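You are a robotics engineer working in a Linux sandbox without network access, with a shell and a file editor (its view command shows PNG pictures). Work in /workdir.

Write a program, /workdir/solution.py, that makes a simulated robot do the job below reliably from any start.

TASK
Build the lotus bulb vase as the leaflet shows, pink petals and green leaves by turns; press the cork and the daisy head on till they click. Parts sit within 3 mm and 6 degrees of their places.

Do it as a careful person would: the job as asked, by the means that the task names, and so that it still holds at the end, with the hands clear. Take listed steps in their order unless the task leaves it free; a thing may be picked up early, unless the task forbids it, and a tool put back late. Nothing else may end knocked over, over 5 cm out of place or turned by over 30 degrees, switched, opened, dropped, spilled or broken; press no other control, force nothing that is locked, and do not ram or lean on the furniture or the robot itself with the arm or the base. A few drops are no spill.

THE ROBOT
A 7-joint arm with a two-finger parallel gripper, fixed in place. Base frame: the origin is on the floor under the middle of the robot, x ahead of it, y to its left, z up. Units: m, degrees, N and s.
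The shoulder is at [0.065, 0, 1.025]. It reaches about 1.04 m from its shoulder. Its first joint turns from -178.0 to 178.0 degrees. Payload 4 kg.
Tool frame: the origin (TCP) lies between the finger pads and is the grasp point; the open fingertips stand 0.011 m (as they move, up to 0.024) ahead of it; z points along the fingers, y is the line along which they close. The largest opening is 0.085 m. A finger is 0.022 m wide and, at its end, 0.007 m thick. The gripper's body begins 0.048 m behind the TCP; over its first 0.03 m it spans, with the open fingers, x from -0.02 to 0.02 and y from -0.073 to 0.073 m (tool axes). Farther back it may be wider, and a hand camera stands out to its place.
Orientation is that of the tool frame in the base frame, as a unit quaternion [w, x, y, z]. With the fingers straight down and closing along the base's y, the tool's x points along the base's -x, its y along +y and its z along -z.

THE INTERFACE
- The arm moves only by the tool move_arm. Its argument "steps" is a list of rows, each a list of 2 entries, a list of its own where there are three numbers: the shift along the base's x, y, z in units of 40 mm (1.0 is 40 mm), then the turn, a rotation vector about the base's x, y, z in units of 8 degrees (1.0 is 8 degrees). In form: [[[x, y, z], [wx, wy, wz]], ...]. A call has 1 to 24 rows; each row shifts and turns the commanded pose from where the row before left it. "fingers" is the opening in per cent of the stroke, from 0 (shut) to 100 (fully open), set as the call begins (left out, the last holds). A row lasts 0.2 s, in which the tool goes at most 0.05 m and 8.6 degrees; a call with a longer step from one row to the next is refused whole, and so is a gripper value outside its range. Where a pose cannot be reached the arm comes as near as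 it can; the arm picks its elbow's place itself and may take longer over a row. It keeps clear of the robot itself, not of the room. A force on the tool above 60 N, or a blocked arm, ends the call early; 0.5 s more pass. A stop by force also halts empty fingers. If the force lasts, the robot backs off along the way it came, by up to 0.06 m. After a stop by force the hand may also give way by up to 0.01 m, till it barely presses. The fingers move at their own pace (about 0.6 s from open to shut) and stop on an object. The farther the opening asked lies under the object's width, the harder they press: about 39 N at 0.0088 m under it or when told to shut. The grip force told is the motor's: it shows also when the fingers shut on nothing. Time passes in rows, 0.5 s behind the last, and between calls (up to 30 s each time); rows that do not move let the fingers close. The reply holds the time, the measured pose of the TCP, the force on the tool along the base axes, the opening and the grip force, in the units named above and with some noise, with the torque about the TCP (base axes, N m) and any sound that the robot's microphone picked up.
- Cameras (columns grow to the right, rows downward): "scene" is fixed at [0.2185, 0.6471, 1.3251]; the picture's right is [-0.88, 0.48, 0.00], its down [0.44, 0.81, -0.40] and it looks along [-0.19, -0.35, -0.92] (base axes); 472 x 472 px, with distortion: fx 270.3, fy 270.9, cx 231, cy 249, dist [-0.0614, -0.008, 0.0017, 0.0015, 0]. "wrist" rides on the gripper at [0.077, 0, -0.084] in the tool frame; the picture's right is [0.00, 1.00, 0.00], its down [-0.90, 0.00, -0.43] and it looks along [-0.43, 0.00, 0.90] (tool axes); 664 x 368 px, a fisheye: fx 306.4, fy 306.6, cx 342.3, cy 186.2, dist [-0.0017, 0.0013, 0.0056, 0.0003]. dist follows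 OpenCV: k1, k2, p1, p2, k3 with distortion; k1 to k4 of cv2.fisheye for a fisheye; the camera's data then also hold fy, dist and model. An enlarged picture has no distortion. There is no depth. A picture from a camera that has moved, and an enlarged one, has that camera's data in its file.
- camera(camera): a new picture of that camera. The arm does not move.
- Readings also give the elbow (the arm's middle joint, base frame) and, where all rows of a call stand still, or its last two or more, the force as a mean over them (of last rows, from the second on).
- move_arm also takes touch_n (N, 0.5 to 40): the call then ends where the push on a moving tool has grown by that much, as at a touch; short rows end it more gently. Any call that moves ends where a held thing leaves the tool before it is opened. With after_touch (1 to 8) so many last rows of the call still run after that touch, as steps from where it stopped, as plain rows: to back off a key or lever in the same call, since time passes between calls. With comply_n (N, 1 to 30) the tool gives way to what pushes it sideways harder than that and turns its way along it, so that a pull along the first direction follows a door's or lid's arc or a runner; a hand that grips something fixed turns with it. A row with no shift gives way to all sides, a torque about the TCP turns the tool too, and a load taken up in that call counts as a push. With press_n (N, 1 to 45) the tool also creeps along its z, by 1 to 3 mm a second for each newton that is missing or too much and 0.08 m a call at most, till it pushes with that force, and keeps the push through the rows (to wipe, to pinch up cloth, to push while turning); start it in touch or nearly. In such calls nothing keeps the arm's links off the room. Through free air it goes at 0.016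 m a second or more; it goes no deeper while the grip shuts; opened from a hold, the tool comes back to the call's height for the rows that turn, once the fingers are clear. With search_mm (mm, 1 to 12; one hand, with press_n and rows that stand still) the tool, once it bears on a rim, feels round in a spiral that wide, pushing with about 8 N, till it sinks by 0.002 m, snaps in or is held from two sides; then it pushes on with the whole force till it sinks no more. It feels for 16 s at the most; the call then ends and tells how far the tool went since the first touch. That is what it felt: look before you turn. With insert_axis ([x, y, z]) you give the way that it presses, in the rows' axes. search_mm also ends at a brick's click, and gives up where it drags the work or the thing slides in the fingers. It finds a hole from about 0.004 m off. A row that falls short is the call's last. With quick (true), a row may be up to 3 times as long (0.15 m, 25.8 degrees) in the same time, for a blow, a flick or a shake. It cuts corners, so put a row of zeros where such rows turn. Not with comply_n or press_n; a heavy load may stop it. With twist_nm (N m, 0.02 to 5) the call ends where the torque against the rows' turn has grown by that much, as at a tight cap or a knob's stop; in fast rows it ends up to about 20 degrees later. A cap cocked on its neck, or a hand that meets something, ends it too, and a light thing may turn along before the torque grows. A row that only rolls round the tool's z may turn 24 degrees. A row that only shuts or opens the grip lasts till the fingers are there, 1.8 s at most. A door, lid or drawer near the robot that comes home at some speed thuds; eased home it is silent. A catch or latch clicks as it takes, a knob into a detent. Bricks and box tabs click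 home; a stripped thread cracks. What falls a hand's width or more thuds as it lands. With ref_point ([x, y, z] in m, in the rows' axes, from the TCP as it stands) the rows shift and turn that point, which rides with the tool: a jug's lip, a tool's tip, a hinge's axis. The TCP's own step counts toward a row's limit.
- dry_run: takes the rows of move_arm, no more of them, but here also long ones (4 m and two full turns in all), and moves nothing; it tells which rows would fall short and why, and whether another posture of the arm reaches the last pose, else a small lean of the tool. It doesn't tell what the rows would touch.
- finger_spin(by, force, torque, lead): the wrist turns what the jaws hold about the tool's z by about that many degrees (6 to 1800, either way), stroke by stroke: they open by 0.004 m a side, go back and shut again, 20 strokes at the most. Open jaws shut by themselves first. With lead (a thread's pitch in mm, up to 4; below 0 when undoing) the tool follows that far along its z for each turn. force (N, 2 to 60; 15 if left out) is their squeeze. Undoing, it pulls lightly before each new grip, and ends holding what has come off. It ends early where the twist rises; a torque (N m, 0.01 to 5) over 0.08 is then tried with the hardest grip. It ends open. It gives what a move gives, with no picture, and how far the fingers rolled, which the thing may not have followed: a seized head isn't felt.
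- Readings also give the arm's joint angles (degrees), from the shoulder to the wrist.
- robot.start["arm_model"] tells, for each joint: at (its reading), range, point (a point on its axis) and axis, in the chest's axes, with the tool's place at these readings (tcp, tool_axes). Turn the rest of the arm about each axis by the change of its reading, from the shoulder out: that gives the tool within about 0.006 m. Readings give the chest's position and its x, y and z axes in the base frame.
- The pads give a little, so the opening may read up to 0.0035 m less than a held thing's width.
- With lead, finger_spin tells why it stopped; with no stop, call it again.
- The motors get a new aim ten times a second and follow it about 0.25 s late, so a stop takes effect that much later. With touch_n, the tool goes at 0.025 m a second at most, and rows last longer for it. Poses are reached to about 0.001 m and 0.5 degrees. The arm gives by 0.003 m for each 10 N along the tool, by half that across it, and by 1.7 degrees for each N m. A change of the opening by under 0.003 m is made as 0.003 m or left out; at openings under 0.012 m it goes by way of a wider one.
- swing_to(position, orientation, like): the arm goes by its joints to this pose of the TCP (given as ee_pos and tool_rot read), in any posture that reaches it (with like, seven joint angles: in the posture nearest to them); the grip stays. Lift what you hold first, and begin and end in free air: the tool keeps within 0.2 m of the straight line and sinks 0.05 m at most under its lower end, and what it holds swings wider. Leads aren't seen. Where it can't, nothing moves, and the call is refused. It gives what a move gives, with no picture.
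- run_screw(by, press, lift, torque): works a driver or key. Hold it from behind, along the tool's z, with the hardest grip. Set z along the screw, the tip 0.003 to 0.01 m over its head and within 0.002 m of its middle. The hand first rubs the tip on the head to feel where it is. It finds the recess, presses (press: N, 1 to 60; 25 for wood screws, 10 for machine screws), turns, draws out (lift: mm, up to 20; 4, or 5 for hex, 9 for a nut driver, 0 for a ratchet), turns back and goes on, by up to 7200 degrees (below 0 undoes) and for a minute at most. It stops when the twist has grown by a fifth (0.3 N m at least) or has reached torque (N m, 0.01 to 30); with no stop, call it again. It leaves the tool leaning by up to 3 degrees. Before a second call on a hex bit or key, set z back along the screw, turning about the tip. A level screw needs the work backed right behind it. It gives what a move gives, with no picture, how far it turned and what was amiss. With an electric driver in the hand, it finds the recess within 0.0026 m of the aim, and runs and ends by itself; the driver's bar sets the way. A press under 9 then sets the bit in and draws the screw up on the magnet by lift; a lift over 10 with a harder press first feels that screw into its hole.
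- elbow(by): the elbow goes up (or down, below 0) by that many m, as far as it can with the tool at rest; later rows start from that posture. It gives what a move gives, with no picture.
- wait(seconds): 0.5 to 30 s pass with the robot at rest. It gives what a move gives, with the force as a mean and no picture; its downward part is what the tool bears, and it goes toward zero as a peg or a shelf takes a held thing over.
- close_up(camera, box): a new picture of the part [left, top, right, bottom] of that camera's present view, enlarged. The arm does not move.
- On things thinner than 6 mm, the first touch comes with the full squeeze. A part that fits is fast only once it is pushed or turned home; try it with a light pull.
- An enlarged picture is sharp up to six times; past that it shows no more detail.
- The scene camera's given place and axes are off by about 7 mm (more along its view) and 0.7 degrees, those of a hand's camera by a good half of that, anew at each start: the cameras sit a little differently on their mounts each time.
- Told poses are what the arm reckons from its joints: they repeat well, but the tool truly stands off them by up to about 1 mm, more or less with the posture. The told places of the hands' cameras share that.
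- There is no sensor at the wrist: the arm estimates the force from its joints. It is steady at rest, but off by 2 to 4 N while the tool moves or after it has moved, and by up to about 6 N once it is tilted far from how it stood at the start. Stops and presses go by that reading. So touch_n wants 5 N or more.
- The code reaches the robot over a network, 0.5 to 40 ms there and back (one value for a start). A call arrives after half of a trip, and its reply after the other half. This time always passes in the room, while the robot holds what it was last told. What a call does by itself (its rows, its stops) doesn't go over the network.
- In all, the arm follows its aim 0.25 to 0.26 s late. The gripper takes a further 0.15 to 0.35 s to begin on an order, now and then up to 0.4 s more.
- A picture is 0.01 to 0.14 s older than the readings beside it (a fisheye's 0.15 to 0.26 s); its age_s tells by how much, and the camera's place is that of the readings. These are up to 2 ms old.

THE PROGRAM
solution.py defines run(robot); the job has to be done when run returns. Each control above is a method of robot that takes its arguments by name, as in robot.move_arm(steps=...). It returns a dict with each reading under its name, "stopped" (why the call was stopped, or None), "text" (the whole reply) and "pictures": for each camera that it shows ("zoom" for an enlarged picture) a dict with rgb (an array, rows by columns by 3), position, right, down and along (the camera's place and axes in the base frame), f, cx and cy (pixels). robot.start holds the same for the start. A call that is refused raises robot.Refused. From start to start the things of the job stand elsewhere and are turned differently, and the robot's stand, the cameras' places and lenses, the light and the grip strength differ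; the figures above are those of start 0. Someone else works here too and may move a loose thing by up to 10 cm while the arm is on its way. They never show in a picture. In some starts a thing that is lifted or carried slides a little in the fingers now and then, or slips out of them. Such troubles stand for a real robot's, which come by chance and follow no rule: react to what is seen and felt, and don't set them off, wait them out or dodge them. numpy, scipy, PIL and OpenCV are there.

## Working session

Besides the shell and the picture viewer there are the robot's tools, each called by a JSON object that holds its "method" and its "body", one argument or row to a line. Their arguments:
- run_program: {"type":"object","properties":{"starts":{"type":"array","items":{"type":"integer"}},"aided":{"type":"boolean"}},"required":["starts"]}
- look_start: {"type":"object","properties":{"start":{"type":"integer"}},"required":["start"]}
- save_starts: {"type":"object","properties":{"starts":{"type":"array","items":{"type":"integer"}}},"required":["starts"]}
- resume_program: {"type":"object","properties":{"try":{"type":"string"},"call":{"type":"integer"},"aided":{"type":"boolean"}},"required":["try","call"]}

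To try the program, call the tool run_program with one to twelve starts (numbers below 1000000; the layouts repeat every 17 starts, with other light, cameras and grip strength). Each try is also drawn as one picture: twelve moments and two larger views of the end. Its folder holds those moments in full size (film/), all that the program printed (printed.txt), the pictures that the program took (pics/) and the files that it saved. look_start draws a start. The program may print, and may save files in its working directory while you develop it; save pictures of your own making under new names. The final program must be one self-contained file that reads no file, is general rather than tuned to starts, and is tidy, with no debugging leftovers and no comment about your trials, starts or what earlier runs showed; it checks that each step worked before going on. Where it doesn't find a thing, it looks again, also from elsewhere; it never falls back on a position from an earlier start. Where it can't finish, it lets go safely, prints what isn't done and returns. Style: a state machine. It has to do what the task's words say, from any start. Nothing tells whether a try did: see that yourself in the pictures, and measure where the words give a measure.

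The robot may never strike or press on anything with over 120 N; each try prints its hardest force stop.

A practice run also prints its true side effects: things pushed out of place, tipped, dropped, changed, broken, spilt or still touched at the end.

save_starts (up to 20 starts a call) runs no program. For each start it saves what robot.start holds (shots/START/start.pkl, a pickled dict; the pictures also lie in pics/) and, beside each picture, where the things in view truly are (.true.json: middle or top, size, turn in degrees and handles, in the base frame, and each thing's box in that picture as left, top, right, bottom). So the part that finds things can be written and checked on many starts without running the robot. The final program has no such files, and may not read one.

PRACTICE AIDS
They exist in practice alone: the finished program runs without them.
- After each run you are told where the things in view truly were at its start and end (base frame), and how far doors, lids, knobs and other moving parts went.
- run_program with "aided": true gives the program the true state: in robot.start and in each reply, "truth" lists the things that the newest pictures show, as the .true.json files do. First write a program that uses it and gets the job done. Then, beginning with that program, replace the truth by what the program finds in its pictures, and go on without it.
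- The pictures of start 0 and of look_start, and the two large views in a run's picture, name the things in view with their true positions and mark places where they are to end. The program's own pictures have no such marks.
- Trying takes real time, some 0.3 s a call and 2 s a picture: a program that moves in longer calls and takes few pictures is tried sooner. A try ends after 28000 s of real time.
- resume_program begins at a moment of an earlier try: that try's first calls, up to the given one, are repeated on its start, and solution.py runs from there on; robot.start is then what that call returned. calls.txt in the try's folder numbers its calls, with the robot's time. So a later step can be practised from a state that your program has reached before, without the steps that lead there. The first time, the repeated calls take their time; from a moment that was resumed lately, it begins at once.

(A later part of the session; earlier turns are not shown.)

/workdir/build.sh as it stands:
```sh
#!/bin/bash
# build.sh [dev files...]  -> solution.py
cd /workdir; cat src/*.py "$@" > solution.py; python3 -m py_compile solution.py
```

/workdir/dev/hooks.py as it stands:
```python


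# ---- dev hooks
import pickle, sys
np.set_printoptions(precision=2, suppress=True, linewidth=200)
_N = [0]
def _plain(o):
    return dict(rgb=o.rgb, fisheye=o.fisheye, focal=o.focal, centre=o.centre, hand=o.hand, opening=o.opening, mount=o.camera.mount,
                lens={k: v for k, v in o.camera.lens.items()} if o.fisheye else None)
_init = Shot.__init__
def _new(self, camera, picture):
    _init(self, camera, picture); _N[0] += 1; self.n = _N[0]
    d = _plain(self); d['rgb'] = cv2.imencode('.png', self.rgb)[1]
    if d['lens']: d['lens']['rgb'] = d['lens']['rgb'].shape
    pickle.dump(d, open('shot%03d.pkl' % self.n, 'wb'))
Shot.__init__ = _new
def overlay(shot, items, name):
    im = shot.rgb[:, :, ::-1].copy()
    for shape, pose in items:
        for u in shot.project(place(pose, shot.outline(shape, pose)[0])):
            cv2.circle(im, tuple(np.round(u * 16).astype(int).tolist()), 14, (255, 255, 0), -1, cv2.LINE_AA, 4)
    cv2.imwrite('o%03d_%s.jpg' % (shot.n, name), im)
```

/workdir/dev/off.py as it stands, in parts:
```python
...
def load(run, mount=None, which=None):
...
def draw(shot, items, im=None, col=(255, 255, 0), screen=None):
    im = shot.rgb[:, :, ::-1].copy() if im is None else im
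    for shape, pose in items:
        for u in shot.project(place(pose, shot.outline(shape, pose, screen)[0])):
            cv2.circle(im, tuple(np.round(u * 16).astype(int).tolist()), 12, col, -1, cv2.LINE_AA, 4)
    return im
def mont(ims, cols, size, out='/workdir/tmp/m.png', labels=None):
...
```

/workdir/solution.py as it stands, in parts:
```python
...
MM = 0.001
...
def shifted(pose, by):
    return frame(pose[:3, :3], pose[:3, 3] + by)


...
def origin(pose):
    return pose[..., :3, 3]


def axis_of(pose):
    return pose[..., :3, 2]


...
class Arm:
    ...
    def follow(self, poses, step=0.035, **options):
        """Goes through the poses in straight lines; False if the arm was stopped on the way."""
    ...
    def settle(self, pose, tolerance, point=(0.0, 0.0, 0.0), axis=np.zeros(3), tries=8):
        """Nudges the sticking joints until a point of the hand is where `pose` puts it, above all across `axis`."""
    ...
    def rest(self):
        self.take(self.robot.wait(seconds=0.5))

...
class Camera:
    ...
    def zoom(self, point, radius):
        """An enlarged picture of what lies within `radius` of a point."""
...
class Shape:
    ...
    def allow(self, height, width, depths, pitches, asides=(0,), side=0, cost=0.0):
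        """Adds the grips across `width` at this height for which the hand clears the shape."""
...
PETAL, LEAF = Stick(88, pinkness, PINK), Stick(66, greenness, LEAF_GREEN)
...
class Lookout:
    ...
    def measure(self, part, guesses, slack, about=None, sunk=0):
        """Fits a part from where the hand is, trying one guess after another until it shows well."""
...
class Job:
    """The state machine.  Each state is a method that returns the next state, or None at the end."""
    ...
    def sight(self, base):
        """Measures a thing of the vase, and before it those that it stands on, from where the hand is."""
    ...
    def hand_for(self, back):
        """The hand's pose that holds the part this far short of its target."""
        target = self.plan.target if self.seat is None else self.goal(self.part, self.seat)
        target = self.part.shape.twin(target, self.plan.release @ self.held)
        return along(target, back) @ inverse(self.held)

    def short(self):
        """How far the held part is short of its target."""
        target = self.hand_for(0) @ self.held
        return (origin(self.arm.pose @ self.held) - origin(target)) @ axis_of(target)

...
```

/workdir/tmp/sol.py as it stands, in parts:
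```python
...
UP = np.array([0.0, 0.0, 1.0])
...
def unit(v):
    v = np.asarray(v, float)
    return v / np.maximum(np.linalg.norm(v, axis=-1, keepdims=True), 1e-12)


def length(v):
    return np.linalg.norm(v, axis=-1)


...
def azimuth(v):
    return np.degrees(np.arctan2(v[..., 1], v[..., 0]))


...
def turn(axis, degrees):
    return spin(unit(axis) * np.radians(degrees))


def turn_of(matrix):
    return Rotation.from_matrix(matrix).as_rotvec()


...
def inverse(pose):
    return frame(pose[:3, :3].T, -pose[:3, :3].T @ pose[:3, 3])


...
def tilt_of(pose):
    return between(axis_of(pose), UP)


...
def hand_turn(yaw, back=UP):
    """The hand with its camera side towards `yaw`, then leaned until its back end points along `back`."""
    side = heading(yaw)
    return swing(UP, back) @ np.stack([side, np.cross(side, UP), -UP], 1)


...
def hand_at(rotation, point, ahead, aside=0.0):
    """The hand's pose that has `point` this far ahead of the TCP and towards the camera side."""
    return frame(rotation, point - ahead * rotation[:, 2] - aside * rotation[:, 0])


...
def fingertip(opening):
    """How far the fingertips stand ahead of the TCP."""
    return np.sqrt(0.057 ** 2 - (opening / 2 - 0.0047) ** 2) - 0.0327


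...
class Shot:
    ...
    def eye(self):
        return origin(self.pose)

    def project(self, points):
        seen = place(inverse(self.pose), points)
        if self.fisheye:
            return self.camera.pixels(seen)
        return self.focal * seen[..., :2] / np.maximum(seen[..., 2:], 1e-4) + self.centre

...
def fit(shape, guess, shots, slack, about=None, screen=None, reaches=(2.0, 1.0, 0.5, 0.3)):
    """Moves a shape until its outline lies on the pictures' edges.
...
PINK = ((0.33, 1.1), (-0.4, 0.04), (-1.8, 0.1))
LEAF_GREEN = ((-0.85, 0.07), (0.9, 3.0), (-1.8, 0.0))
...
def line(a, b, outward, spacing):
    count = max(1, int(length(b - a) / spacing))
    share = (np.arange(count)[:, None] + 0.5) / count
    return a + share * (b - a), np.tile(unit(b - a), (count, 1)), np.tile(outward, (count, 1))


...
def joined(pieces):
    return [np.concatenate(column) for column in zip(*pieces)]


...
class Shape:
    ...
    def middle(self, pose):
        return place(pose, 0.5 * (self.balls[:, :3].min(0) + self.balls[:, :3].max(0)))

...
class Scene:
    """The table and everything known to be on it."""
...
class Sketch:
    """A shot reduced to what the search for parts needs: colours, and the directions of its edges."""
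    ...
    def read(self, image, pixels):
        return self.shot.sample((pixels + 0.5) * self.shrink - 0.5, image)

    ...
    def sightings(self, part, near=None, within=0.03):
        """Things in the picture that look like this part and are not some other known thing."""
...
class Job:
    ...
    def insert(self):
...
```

View /workdir/tmp/m.png

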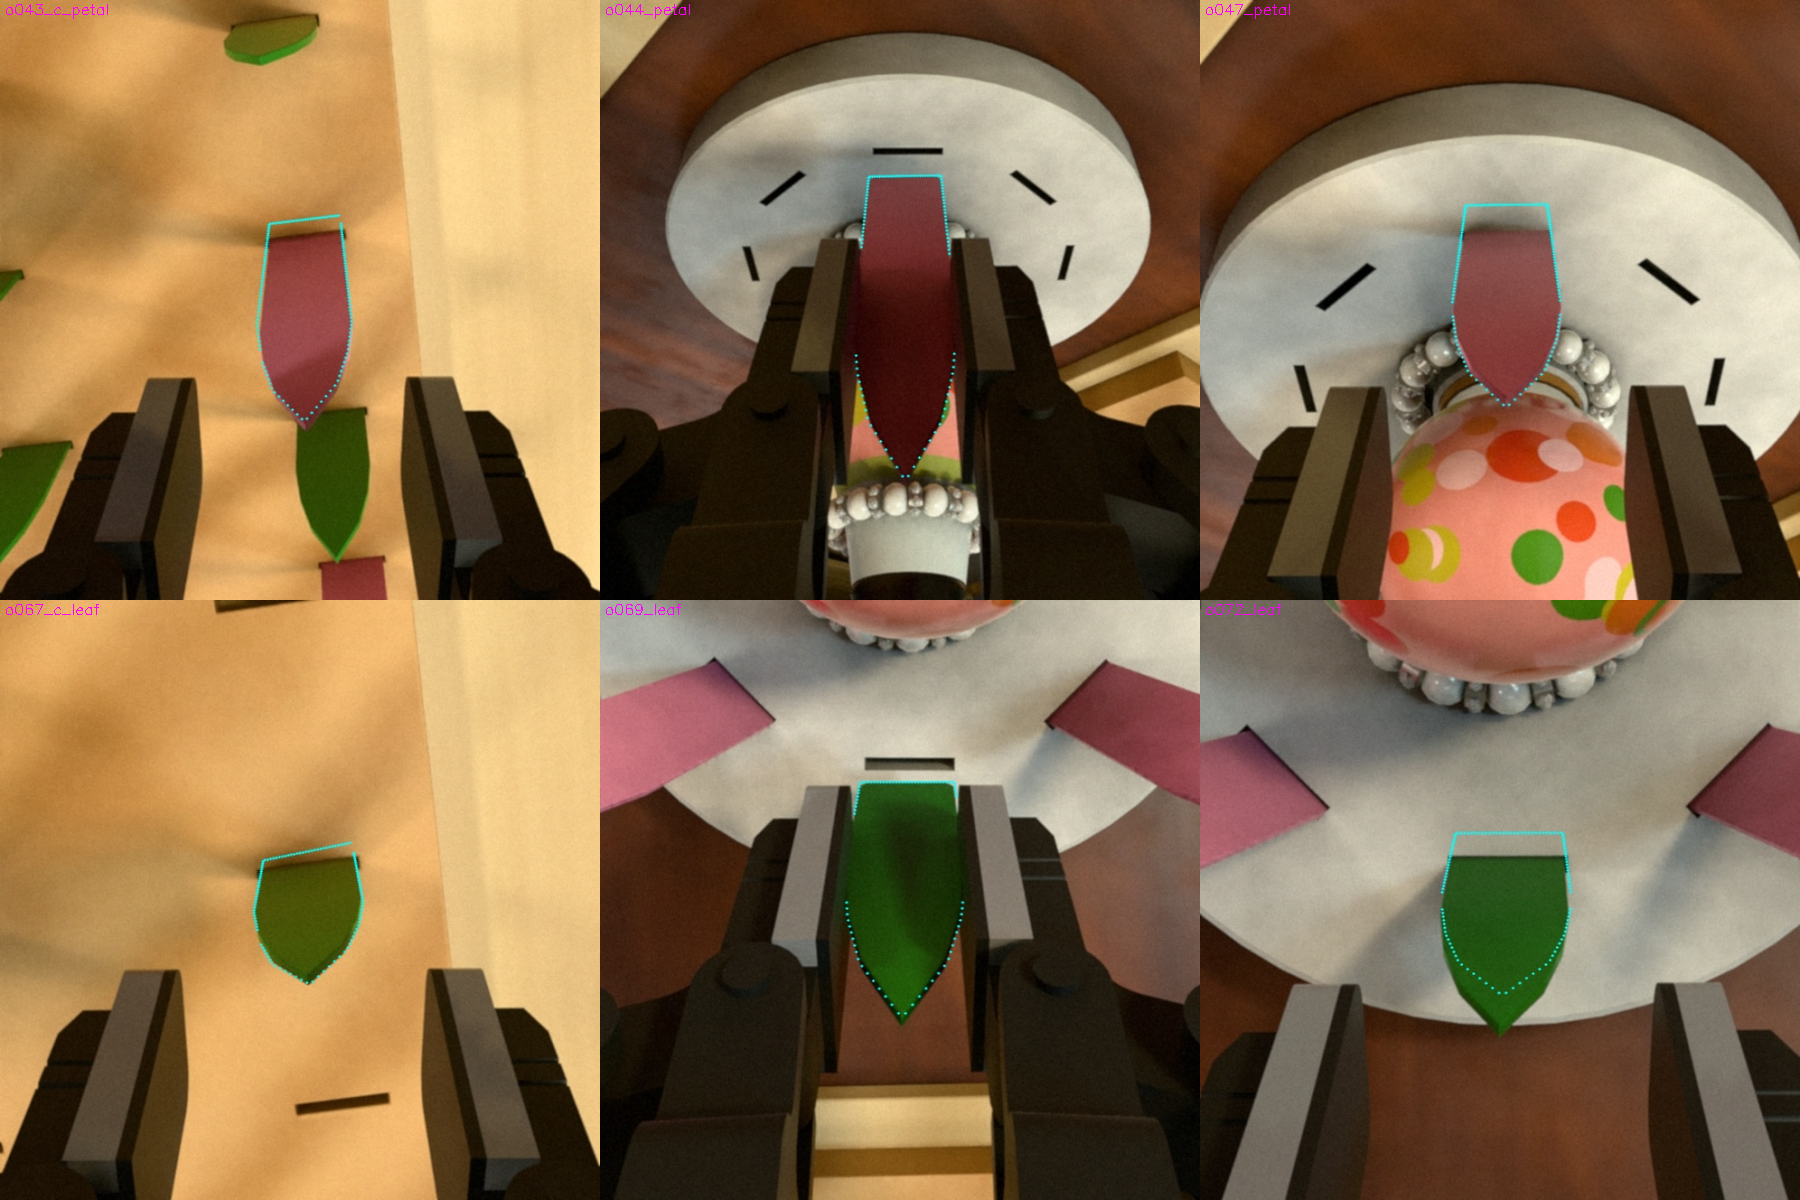

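```bash
cd /workdir && cat > ck.sh <<'EOF'
#!/bin/bash
# ck.sh RUN CALL [extra dev files] -> solution.py that restores the checkpoint (use resume_program try=RUN call=CALL)
cd /workdir; run=$1; call=$2; shift 2
echo "CHECKPOINT = '$(base64 -w0 runs/$run/ck$(printf %03d $call).pkl)'" > tmp/ck.py
./build.sh dev/hooks.py dev/log.py tmp/ck.py "$@"
EOF
chmod +x ck.sh
cat > dev/t_probe.py <<'EOF'

PETAL.grips = (); PETAL.allow(38, 18, [6], np.arange(-40, 41, 10), side=90)
def _probe(self):
    arm, fitting = self.arm, self.fitting
    seat = self.hand_for(0) @ self.held
    axis = axis_of(seat); sgn = np.sign(seat[:3, 1] @ (origin(seat) - origin(self.scene.disc.pose)))
    X, Y = seat[:3, 0] * sgn, seat[:3, 1] * sgn
    def where():
        d = origin(arm.pose @ self.held) - origin(seat)
        return 'x%5.2f y%5.2f in%5.2f' % (d @ X / MM, d @ Y / MM, (fitting.entry - d @ axis) / MM)
    arm.follow([self.hand_for(fitting.entry + 8 * MM)], step=5 * MM)
    for dx, dy in [(0, y) for y in (-3.6, -2.4, -1.6, -1.2, -.8, -.4, 0, .4, .8, 1.2, 1.6, 2.4, 3.6)] + [(x, 0) for x in (-2.4, -1.6, -.8, .8, 1.6, 2.4)]:
        off = (dx * X + dy * Y) * MM
        above = shifted(self.hand_for(fitting.entry + 2 * MM), off)
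        arm.follow([above], step=2 * MM)
        arm.settle(above, 0.15 * MM, origin(self.held), axis)
        a = where(); f0 = arm.force
        arm.follow([shifted(self.hand_for(fitting.entry - 7 * MM), off)], step=0.7 * MM, touch_n=5)
        b = where(); f = arm.force - f0
        print('%4.1f %4.1f | %s -> %s' % (dx, dy, a, b), 'T' if arm.stopped else ' ', np.round([f @ X, f @ Y, f @ axis], 1))
        if dy in (-3.6, -.8, .8, 3.6): self.camera.zoom(origin(arm.pose @ self.held), 0.02)
        arm.follow([shifted(arm.aim, axis * (fitting.entry + 2 * MM - self.short()))], step=2 * MM)
    arm.follow([self.hand_for(fitting.entry + 14 * MM)], step=4 * MM); arm.rest()
    self.lookout.measure(self.part, [arm.pose @ self.held], (3, 0.4, 3, 1, 6, 4), arm.pose)
    self.sight(self.scene.disc)
Job.insert = _probe
EOF
./ck.sh 024_start11 190 dev/t_probe.py
```

```text
(no output)
```

{"method": "resume_program", "body": {
  "try": "024_start11",
  "call": 190
}}

```text
start 11: the program crashed; ended at 248 s after 1 calls; force stops 0; side effects: none; picture: runs/025_start11/film.png
truly, at the start (base frame, m): slotted lotus disc middle [0.491, 0.338, 0.774], turned -47.0 degrees; pink craft stick petal middle [0.219, 0.482, 0.812], turned 44.0 degrees; green craft stick leaf middle [0.288, 0.412, 0.801], turned 44.0 degrees; pink craft stick petal middle [0.311, 0.502, 0.812], turned 44.0 degrees; green craft stick leaf middle [0.253, 0.448, 0.801], turned 44.0 degrees; pink craft stick petal middle [0.324, 0.374, 0.812], turned 44.0 degrees; green craft stick leaf middle [0.275, 0.539, 0.801], turned 44.0 degrees; pink craft stick petal middle [0.381, 0.43, 0.812], turned 44.0 degrees; green craft stick leaf middle [0.345, 0.467, 0.801], turned 44.0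 degrees; large pearl ring middle [0.523, 0.121, 0.779], turned -45.0 degrees; dabbed bulb middle [0.602, 0.191, 0.825], turned -45.0 degrees; small pearl ring middle [0.572, 0.071, 0.778], turned -45.0 degrees; cork middle [0.673, 0.051, 0.779], turned -107.0 degrees; daisy head middle [0.701, 0.203, 0.771], turned -134.0 degrees; petal board middle [0.299, 0.457, 0.769], turned -46.0 degrees; lotus leaflet middle [0.617, 0.547, 0.893], turned -53.0 degrees
truly, at the end (base frame, m): slotted lotus disc middle [0.491, 0.338, 0.774], turned -47.0 degrees; pink craft stick petal middle [0.219, 0.482, 0.812], turned 44.0 degrees; green craft stick leaf middle [0.288, 0.412, 0.801], turned 44.0 degrees; pink craft stick petal middle [0.311, 0.502, 0.812], turned 44.0 degrees; green craft stick leaf middle [0.253, 0.448, 0.801], turned 44.0 degrees; pink craft stick petal middle [0.324, 0.374, 0.812], turned 44.0 degrees; green craft stick leaf middle [0.275, 0.539, 0.801], turned 44.0 degrees; pink craft stick petal middle [0.381, 0.43, 0.812], turned 44.0 degrees; green craft stick leaf middle [0.345, 0.467, 0.801], turned 44.0 degrees; large pearl ring middle [0.49, 0.338, 0.784], turned -24.0 degrees; dabbed bulb middle [0.491, 0.339, 0.833], turned -32.0 degrees; small pearl ring middle [0.491, 0.338, 0.857], turned -37.0 degrees; flower stem middle [0.661, 0.152, 0.807], turned -45.0 degrees; cork middle [0.491, 0.339, 0.889], turned -97.0 degrees; daisy head middle [0.701, 0.203, 0.771], turned -134.0 degrees; lotus leaflet middle [0.617, 0.547, 0.893], turned -53.0 degrees
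Traceback (most recent call last):
  File "solution.py", line 1784, in run
    _run0(_Spy(robot)); print('calls', _C[0], 'shots', _N[0], 'cpu %.0f' % _time.process_time())
    ~~~~~^^^^^^^^^^^^^
  File "solution.py", line 1675, in run
    job = Job(robot)
  File "solution.py", line 1455, in __init__
    self.arm, self.scene = Arm(robot), Scene()
                           ~~~^^^^^^^
  File "solution.py", line 1779, in _ainit
    s.robot = r; s.shoulder = d['shoulder']; s.links = d['links']; s.take(r.wait(seconds=.5)); s.aim = s.pose
                                                                   ~~~~~~^^^^^^^^^^^^^^^^^^^^
  File "solution.py", line 221, in take
    self.clicked |= any(word in str(reply.get("heard")) for word in ("snap", "click"))
    ^^^^^^^^^^^^
AttributeError: 'Arm' object has no attribute 'clicked'
```

```bash
cd /workdir && sed -i "s/s.robot = r; s.shoulder/s.robot = r; s.clicked = False; s.shoulder/" dev/log.py && ./ck.sh 024_start11 190 dev/t_probe.py
```

```text
(no output)
```

{"method": "resume_program", "body": {
  "try": "024_start11",
  "call": 190
}}

```text
start 11: the program ran to its end; ended at 450 s after 206 calls; force stops 0; side effects: lotus petal2 is still touched; picture: runs/026_start11/film.png
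truly, at the start (base frame, m): slotted lotus disc middle [0.491, 0.338, 0.774], turned -47.0 degrees; pink craft stick petal middle [0.219, 0.482, 0.812], turned 44.0 degrees; green craft stick leaf middle [0.288, 0.412, 0.801], turned 44.0 degrees; pink craft stick petal middle [0.311, 0.502, 0.812], turned 44.0 degrees; green craft stick leaf middle [0.253, 0.448, 0.801], turned 44.0 degrees; pink craft stick petal middle [0.324, 0.374, 0.812], turned 44.0 degrees; green craft stick leaf middle [0.275, 0.539, 0.801], turned 44.0 degrees; pink craft stick petal middle [0.381, 0.43, 0.812], turned 44.0 degrees; green craft stick leaf middle [0.345, 0.467, 0.801], turned 44.0 degrees; large pearl ring middle [0.523, 0.121, 0.779], turned -45.0 degrees; dabbed bulb middle [0.602, 0.191, 0.825], turned -45.0 degrees; small pearl ring middle [0.572, 0.071, 0.778], turned -45.0 degrees; cork middle [0.673, 0.051, 0.779], turned -107.0 degrees; daisy head middle [0.701, 0.203, 0.771], turned -134.0 degrees; petal board middle [0.299, 0.457, 0.769], turned -46.0 degrees; lotus leaflet middle [0.617, 0.547, 0.893], turned -53.0 degrees
truly, at the end (base frame, m): slotted lotus disc middle [0.491, 0.339, 0.774], turned -47.0 degrees; green craft stick leaf middle [0.288, 0.412, 0.801], turned 44.0 degrees; pink craft stick petal middle [0.493, 0.408, 0.834], turned -2.0 degrees; green craft stick leaf middle [0.253, 0.447, 0.801], turned 44.0 degrees; pink craft stick petal middle [0.324, 0.374, 0.812], turned 44.0 degrees; pink craft stick petal middle [0.381, 0.43, 0.812], turned 44.0 degrees; green craft stick leaf middle [0.345, 0.467, 0.801], turned 44.0 degrees; large pearl ring middle [0.49, 0.338, 0.784], turned -24.0 degrees; dabbed bulb middle [0.491, 0.339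, 0.833], turned -32.0 degrees; small pearl ring middle [0.491, 0.339, 0.857], turned -37.0 degrees; daisy head middle [0.701, 0.203, 0.771], turned -134.0 degrees; lotus leaflet middle [0.617, 0.547, 0.893], turned -53.0 degrees; petal board middle [0.299, 0.457, 0.769], turned -46.0 degrees; trimmings board middle [0.601, 0.106, 0.77], turned -45.0 degrees; painted bulb vase middle [0.742, 0.759, 0.811], turned -45.0 degrees; tweezers middle [0.84, 0.165, 0.764], turned -45.0 degrees
 0.0 -3.6 | x 1.06 y-3.18 in-1.82 -> x 0.59 y-3.29 in 1.07 T [-0.5 -1.1  0.2]
 0.0 -2.4 | x-0.09 y-2.38 in-1.93 -> x-0.08 y-2.31 in 0.94 T [-1.9 -0.8  1.6]
 0.0 -1.6 | x 0.08 y-1.49 in-2.15 -> x-0.04 y-1.41 in 1.53 T [-1.9 -0.4 -1.4]
 0.0 -1.2 | x-0.05 y-1.07 in-2.06 -> x-0.10 y-0.58 in 7.30   [0.1 1.1 1.3]
 0.0 -0.8 | x 0.27 y-0.44 in-2.71 -> x 0.19 y-0.55 in 6.39   [-0.4 -0.7  2.6]
 0.0 -0.4 | x 0.20 y-0.60 in-2.05 -> x 0.31 y-0.71 in 7.07   [-0.5 -1.7  1. ]
 0.0  0.0 | x 0.07 y-0.33 in-1.80 -> x 0.02 y 0.11 in 5.47   [-1.6 -2.   3.4]
 0.0  0.4 | x 0.17 y-0.10 in-1.77 -> x 0.24 y 0.44 in 6.27   [-1.2 -1.2  1.6]
 0.0  0.8 | x-0.34 y 0.16 in-1.87 -> x 0.50 y 0.45 in 7.41 T [-1.  -2.1  3.1]
 0.0  1.2 | x 0.22 y 1.27 in-2.38 -> x 0.26 y 1.02 in 1.01 T [-0.   0.1  0.8]
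 0.0  1.6 | x 0.33 y 1.79 in-1.79 -> x 0.05 y 0.82 in 5.95   [ 1.2 -0.1  3. ]
 0.0  2.4 | x 0.09 y 2.34 in-1.78 -> x 0.46 y 2.13 in 0.15 T [ 0.3 -1.4  2.3]
 0.0  3.6 | x-0.20 y 4.03 in-2.42 -> x-0.34 y 3.53 in-1.21 T [0.6 0.8 1.4]
-2.4  0.0 | x-2.29 y-0.08 in-1.78 -> x-2.19 y 0.14 in 0.94 T [0.3 0.3 0.9]
-1.6  0.0 | x-1.82 y 0.24 in-2.27 -> x-1.47 y 0.71 in 1.29 T [ 0.3 -1.1  1.9]
-0.8  0.0 | x-1.17 y 0.90 in-1.79 -> x-1.13 y 0.54 in 1.32 T [1.5 1.9 0.2]
 0.8  0.0 | x 0.47 y 0.24 in-1.94 -> x 0.36 y-0.02 in 1.07 T [ 1.4 -1.1  2.8]
 1.6  0.0 | x 1.65 y-0.09 in-1.85 -> x 1.82 y 0.89 in 1.58 T [ 0.9 -1.3  2.2]
 2.4  0.0 | x 1.78 y 0.22 in-1.83 -> x 2.69 y-0.23 in 0.83 T [ 0.2  2.  -0.8]
calls 395 shots 51 cpu 2
```

```bash
cd /workdir && grep -v '^     #' runs/026_start11/log.txt | cut -c1-200; cat > tmp/a.py <<'EOF'
import sys; sys.path.insert(0,'/workdir/dev')
from off import *
S=load('runs/026_start11'); print(list(S))
mont([S[n].rgb[:,:,::-1] for n in list(S)[-6:-2]],4,450)
EOF
python3 tmp/a.py
```

```text
CHOOSE  #190 cpu 0
APPROACH petal #190 cpu 0
   plan w18 cost 0.00 lean 3->20 roll 66->36 final True [ 0.   0.  56.1]
   confirm petal True [311.5 502.  812.2] tilt 2.8 moved [ 0.5 -0.2 -0.1] shot 43
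GRASP petal #194 cpu 1
CARRY petal #200 cpu 1
   measure petal 0.68 [-0.14 -1.46 -0.62] mm [-0.8  0.   0. ] deg shot 44
   disc 1.00 [ 0.36  0.24 -0.  ] mm [-0. -0. -0.] deg shot 45
   measure petal 0.67 [ 0.06 -1.63 -0.77] mm [-1.2 -0.  -0. ] deg shot 50
   disc 1.00 [0.1  0.29 0.12] mm [-0.  -0.   0.1] deg shot 51
[43, 44, 45, 46, 47, 48, 49, 50, 51]
```

View /workdir/tmp/m.png

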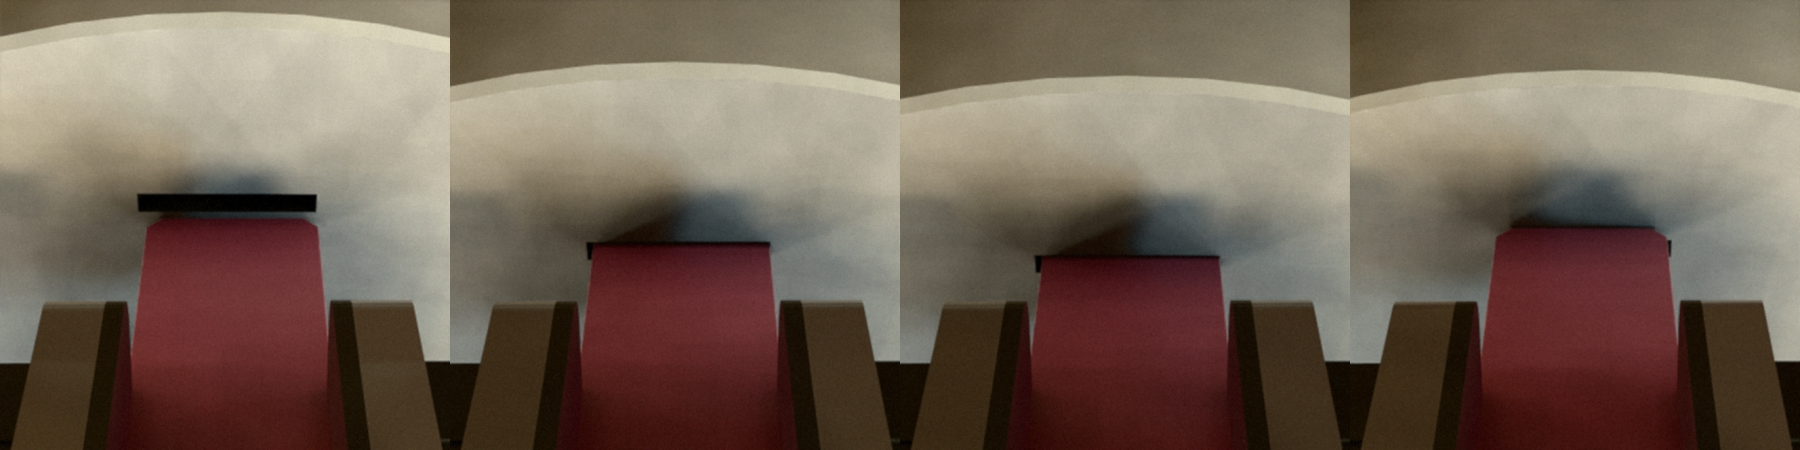

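```bash
cd /workdir
cat > tmp/a.py <<'EOF'
import sys,re; sys.path.insert(0,'/workdir/dev')
from off import *
class V(Stick):
    def __init__(s,size,tint,colour,mode):
        super().__init__(size,tint,colour); s.mode=mode
        side=[(7.5,0),(9,1.5),(9,size-32),(7.8,size-21),(5.5,size-10.5)]
        s.corners=np.array([(x,0,z) for x,z in side+[(0,size)]+[(-x,z) for x,z in side[::-1]]])*MM
    def outline(s,eye):
        front=np.array([0,np.sign(eye[1])*MM,0]); P=[]
        for a,b in zip(s.corners,np.roll(s.corners,-1,0)):
            o=unit(np.cross([0,1,0],b-a))
            for f in ({'back':[-1],'front':[1],'both':[-1,1]}[s.mode] if o@(eye-a)>0 else [1]):
                P.append(line(a+f*front,b+f*front,o,.6*MM if a[2]==b[2] else 1.5*MM))
        return joined(P)
ims=[]
for run in ('024_start11','024_start4','024_start9','026_start11'):
    log=open(f'runs/{run}/log.txt').read()
    for m in re.finditer(r'plan w18[^\n]*True \[([^\]]*)\]\n[^\n]*\nGRASP (petal|leaf)[^\n]*\n(?:     #[^\n]*\n)*CARRY[^\n]*\n   measure[^\n]*shot (\d+)',log):
        o=np.array(m[1].split(),float); n=int(m[3]); s=load('runs/'+run,which=[n])[n]
        size,tint,col=(88,pinkness,PINK) if m[2]=='petal' else (66,greenness,LEAF_GREEN)
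        h=(38 if run[:3]=='026' else 50) if m[2]=='petal' else 28
        pitch=-np.degrees(np.arctan2(-o[1],o[2]-h))
        hand=hand_at(turn(UP,90)@turn([0,1,0],pitch)@hand_turn(0),h*MM*UP,fingertip(.018)-.006)
        g=s.hand@inverse(hand); out='%s %3d %-5s p%3.0f'%(run[4:],n,m[2],pitch)
        for mode in ('back','front','both'):
            v=V(size,tint,col,mode); p=g
            for k in range(4): p,sup=fit(v,p,[s],(3,.4,3,1,6,4),s.hand,None,(3,2,1,.5,.3) if k==0 else (.7,.5,.3))
            d=inverse(g)@p; out+=' | %s y%5.2f z%5.2f r%5.1f s%.2f'%(mode,d[1,3]/MM,d[2,3]/MM,np.degrees(turn_of(d[:3,:3]))[0],sup)
        print(out)
EOF
python3 tmp/a.py
```

```text
start11  44 petal p  0 | back y-1.83 z-1.41 r  0.8 s0.89 | front y-1.52 z-0.82 r  2.0 s0.88 | both y-1.87 z-1.50 r  1.1 s0.74
start11  51 petal p  0 | back y-1.60 z-0.92 r -0.3 s0.85 | front y-1.36 z-0.45 r  0.9 s0.88 | both y-1.55 z-0.81 r -0.1 s0.75
start11  57 petal p  0 | back y-2.13 z-1.25 r  0.3 s0.83 | front y-1.54 z-0.08 r  0.4 s0.81 | both y-1.97 z-0.94 r  0.6 s0.71
start11  63 petal p 10 | back y-1.62 z-1.70 r  0.8 s0.83 | front y-1.32 z-1.27 r  1.9 s0.83 | both y-1.21 z-1.07 r  0.3 s0.74
start11  69 leaf  p-10 | back y-0.49 z-1.18 r  0.3 s0.84 | front y 0.69 z 1.80 r  1.0 s0.81 | both y-1.09 z-2.72 r  1.8 s0.79
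start11  76 leaf  p 20 | back y-1.42 z-0.99 r  0.7 s0.68 | front y-0.78 z-0.47 r  1.5 s0.66 | both y-0.74 z-0.42 r -0.3 s0.56
start4  45 petal p  0 | back y-1.27 z-1.24 r -0.7 s0.90 | front y-0.91 z-0.54 r  0.6 s0.90 | both y-1.20 z-1.11 r -0.4 s0.81
start4  50 petal p  0 | back y-0.90 z-0.59 r  0.9 s0.63 | front y-0.58 z-0.04 r  2.0 s0.60 | both y-0.71 z-1.18 r  1.5 s0.61
start4  53 petal p  0 | back y-1.03 z-0.06 r -0.8 s0.84 | front y-0.65 z 0.68 r  0.4 s0.90 | both y-0.90 z 0.20 r -0.4 s0.74
start4  58 petal p 10 | back y-0.46 z-0.23 r -0.2 s0.94 | front y-0.20 z 0.14 r  0.8 s0.95 | both y-0.33 z-0.06 r  0.8 s0.82
start9  45 petal p  0 | back y-1.84 z-1.21 r -0.5 s0.89 | front y-1.51 z-0.60 r  0.7 s0.89 | both y-1.84 z-1.22 r -0.4 s0.73
start9  50 petal p  0 | back y-1.66 z-0.73 r -0.7 s0.91 | front y-1.31 z-0.06 r  0.4 s0.92 | both y-1.58 z-0.57 r -0.6 s0.74
start9  55 petal p  0 | back y-1.24 z-2.94 r  0.9 s0.61 | front y-0.95 z-2.16 r  1.8 s0.59 | both y-1.38 z-1.84 r  0.2 s0.54
start9  58 petal p  0 | back y-0.63 z-0.21 r -1.3 s0.82 | front y-0.40 z 0.22 r -0.4 s0.86 | both y-0.50 z 0.03 r -0.5 s0.69
start11  44 petal p  0 | back y-2.16 z-1.07 r -0.3 s0.79 | front y-1.81 z-0.44 r  0.8 s0.92 | both y-1.94 z-0.70 r -0.3 s0.79
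```

```bash
cd /workdir && cat >> dev/off.py <<'EOF'
def scene_at(run, call):
    """Scene, white and checkpoint dict of the last checkpoint at or before a call."""
    f = [f for f in sorted(glob.glob(run + '/ck*.pkl'), key=lambda f: int(f.split('ck')[-1][:-4])) if int(f.split('ck')[-1][:-4]) <= call][-1]
    d = pickle.load(open(f, 'rb')); sc = Scene(); sc.table = d['table']
    for t, v in zip([sc.disc, sc.leaflet] + sc.boards + sc.parts, d['things']): vars(t).update(v)
    return sc, d['white'], d
EOF
cat > tmp/b.py <<'EOF'
import sys,re; sys.path.insert(0,'/workdir/dev')
from off import *
ims=[]
for run in ('024_start11','024_start4','024_start9'):
    log=open(f'runs/{run}/log.txt').read()
    for m in re.finditer(r'APPROACH (petal|leaf) #(\d+)[^\n]*\n[^\n]*\n   confirm \w+ True \[([^\]]*)\][^\n]*shot (\d+)',log):
        n=int(m[4]); s=load('runs/'+run,which=[n])[n]; sc,white,d=scene_at('runs/'+run,int(m[2])); mid=np.array(m[3].split(),float)*MM
        part=min([p for p in sc.parts if p.pose is not None],key=lambda p:length(p.shape.middle(p.pose)-mid))
        sk=Sketch(s,sc,white); merit,pose=max(sk.sightings(part,mid),key=first)
        B=sc.boards[0].pose; q=inverse(B)@pose; o=origin(q)/MM
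        ex=o[0]-min((-75,-25,25,75),key=lambda x:abs(x-o[0])); ey=o[1]-np.sign(o[1])*40
        print(run[4:],n,m[1],'%.2f'%merit,'across %5.1f along %5.1f z %.1f yaw %5.1f tilt %.1f'%(ex,ey,o[2],(azimuth(q[:3,0]))%180-90,tilt_of(pose)))
        c=s.project(part.shape.middle(pose)).astype(int); im=draw(s,[(part.shape.above(10),pose)]); ims.append(cv2.getRectSubPix(im,(300,300),tuple(c.astype(float))))
mont(ims[:24],6,300)
EOF
python3 tmp/b.py
```

```text
start11 43 petal 0.93 across  -0.2 along  -0.2 z 8.0 yaw  -0.2 tilt 1.5
start11 48 petal 0.88 across   2.0 along   0.0 z 8.0 yaw -11.8 tilt 0.9
start11 49 petal 0.94 across   1.5 along  -0.5 z 8.0 yaw   9.4 tilt 1.0
start11 50 petal 0.95 across  -0.1 along  -0.0 z 8.0 yaw   0.2 tilt 2.4
start11 55 petal 0.98 across   1.9 along  -0.4 z 8.0 yaw   8.2 tilt 0.7
start11 56 petal 0.98 across  -0.2 along  -0.3 z 8.0 yaw  -0.3 tilt 1.8
start11 61 petal 0.84 across  -0.5 along  -0.6 z 8.0 yaw  -0.0 tilt 3.1
start11 62 petal 0.90 across   0.1 along  -0.5 z 8.0 yaw   0.3 tilt 2.0
start11 67 leaf 1.02 across   0.8 along  -0.1 z 8.0 yaw   3.9 tilt 0.5
start11 68 leaf 1.00 across   1.4 along  -0.3 z 8.0 yaw  -0.1 tilt 2.2
start11 73 leaf 0.87 across  -1.3 along   0.5 z 8.0 yaw -20.0 tilt 0.4
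start11 74 leaf 1.08 across   0.9 along   0.4 z 8.0 yaw   2.1 tilt 2.1
start11 75 leaf 0.84 across   1.0 along   0.5 z 8.0 yaw   7.0 tilt 2.5
start4 44 petal 0.95 across   0.2 along   0.5 z 8.0 yaw  -0.5 tilt 3.0
start4 49 petal 0.82 across  -1.6 along  -0.1 z 8.0 yaw -10.1 tilt 0.6
start4 52 petal 0.85 across   0.2 along   0.6 z 8.0 yaw  -0.1 tilt 3.0
start4 57 petal 0.88 across   0.1 along   0.3 z 7.9 yaw   0.1 tilt 2.4
start9 44 petal 0.95 across   0.4 along   0.2 z 8.0 yaw  -0.0 tilt 3.0
start9 49 petal 0.93 across   0.0 along   0.2 z 8.0 yaw   0.0 tilt 2.9
start9 54 petal 0.96 across  -2.3 along   0.3 z 8.0 yaw -10.5 tilt 0.7
start9 57 petal 0.93 across  -1.1 along   0.6 z 7.9 yaw  -0.4 tilt 2.9
```

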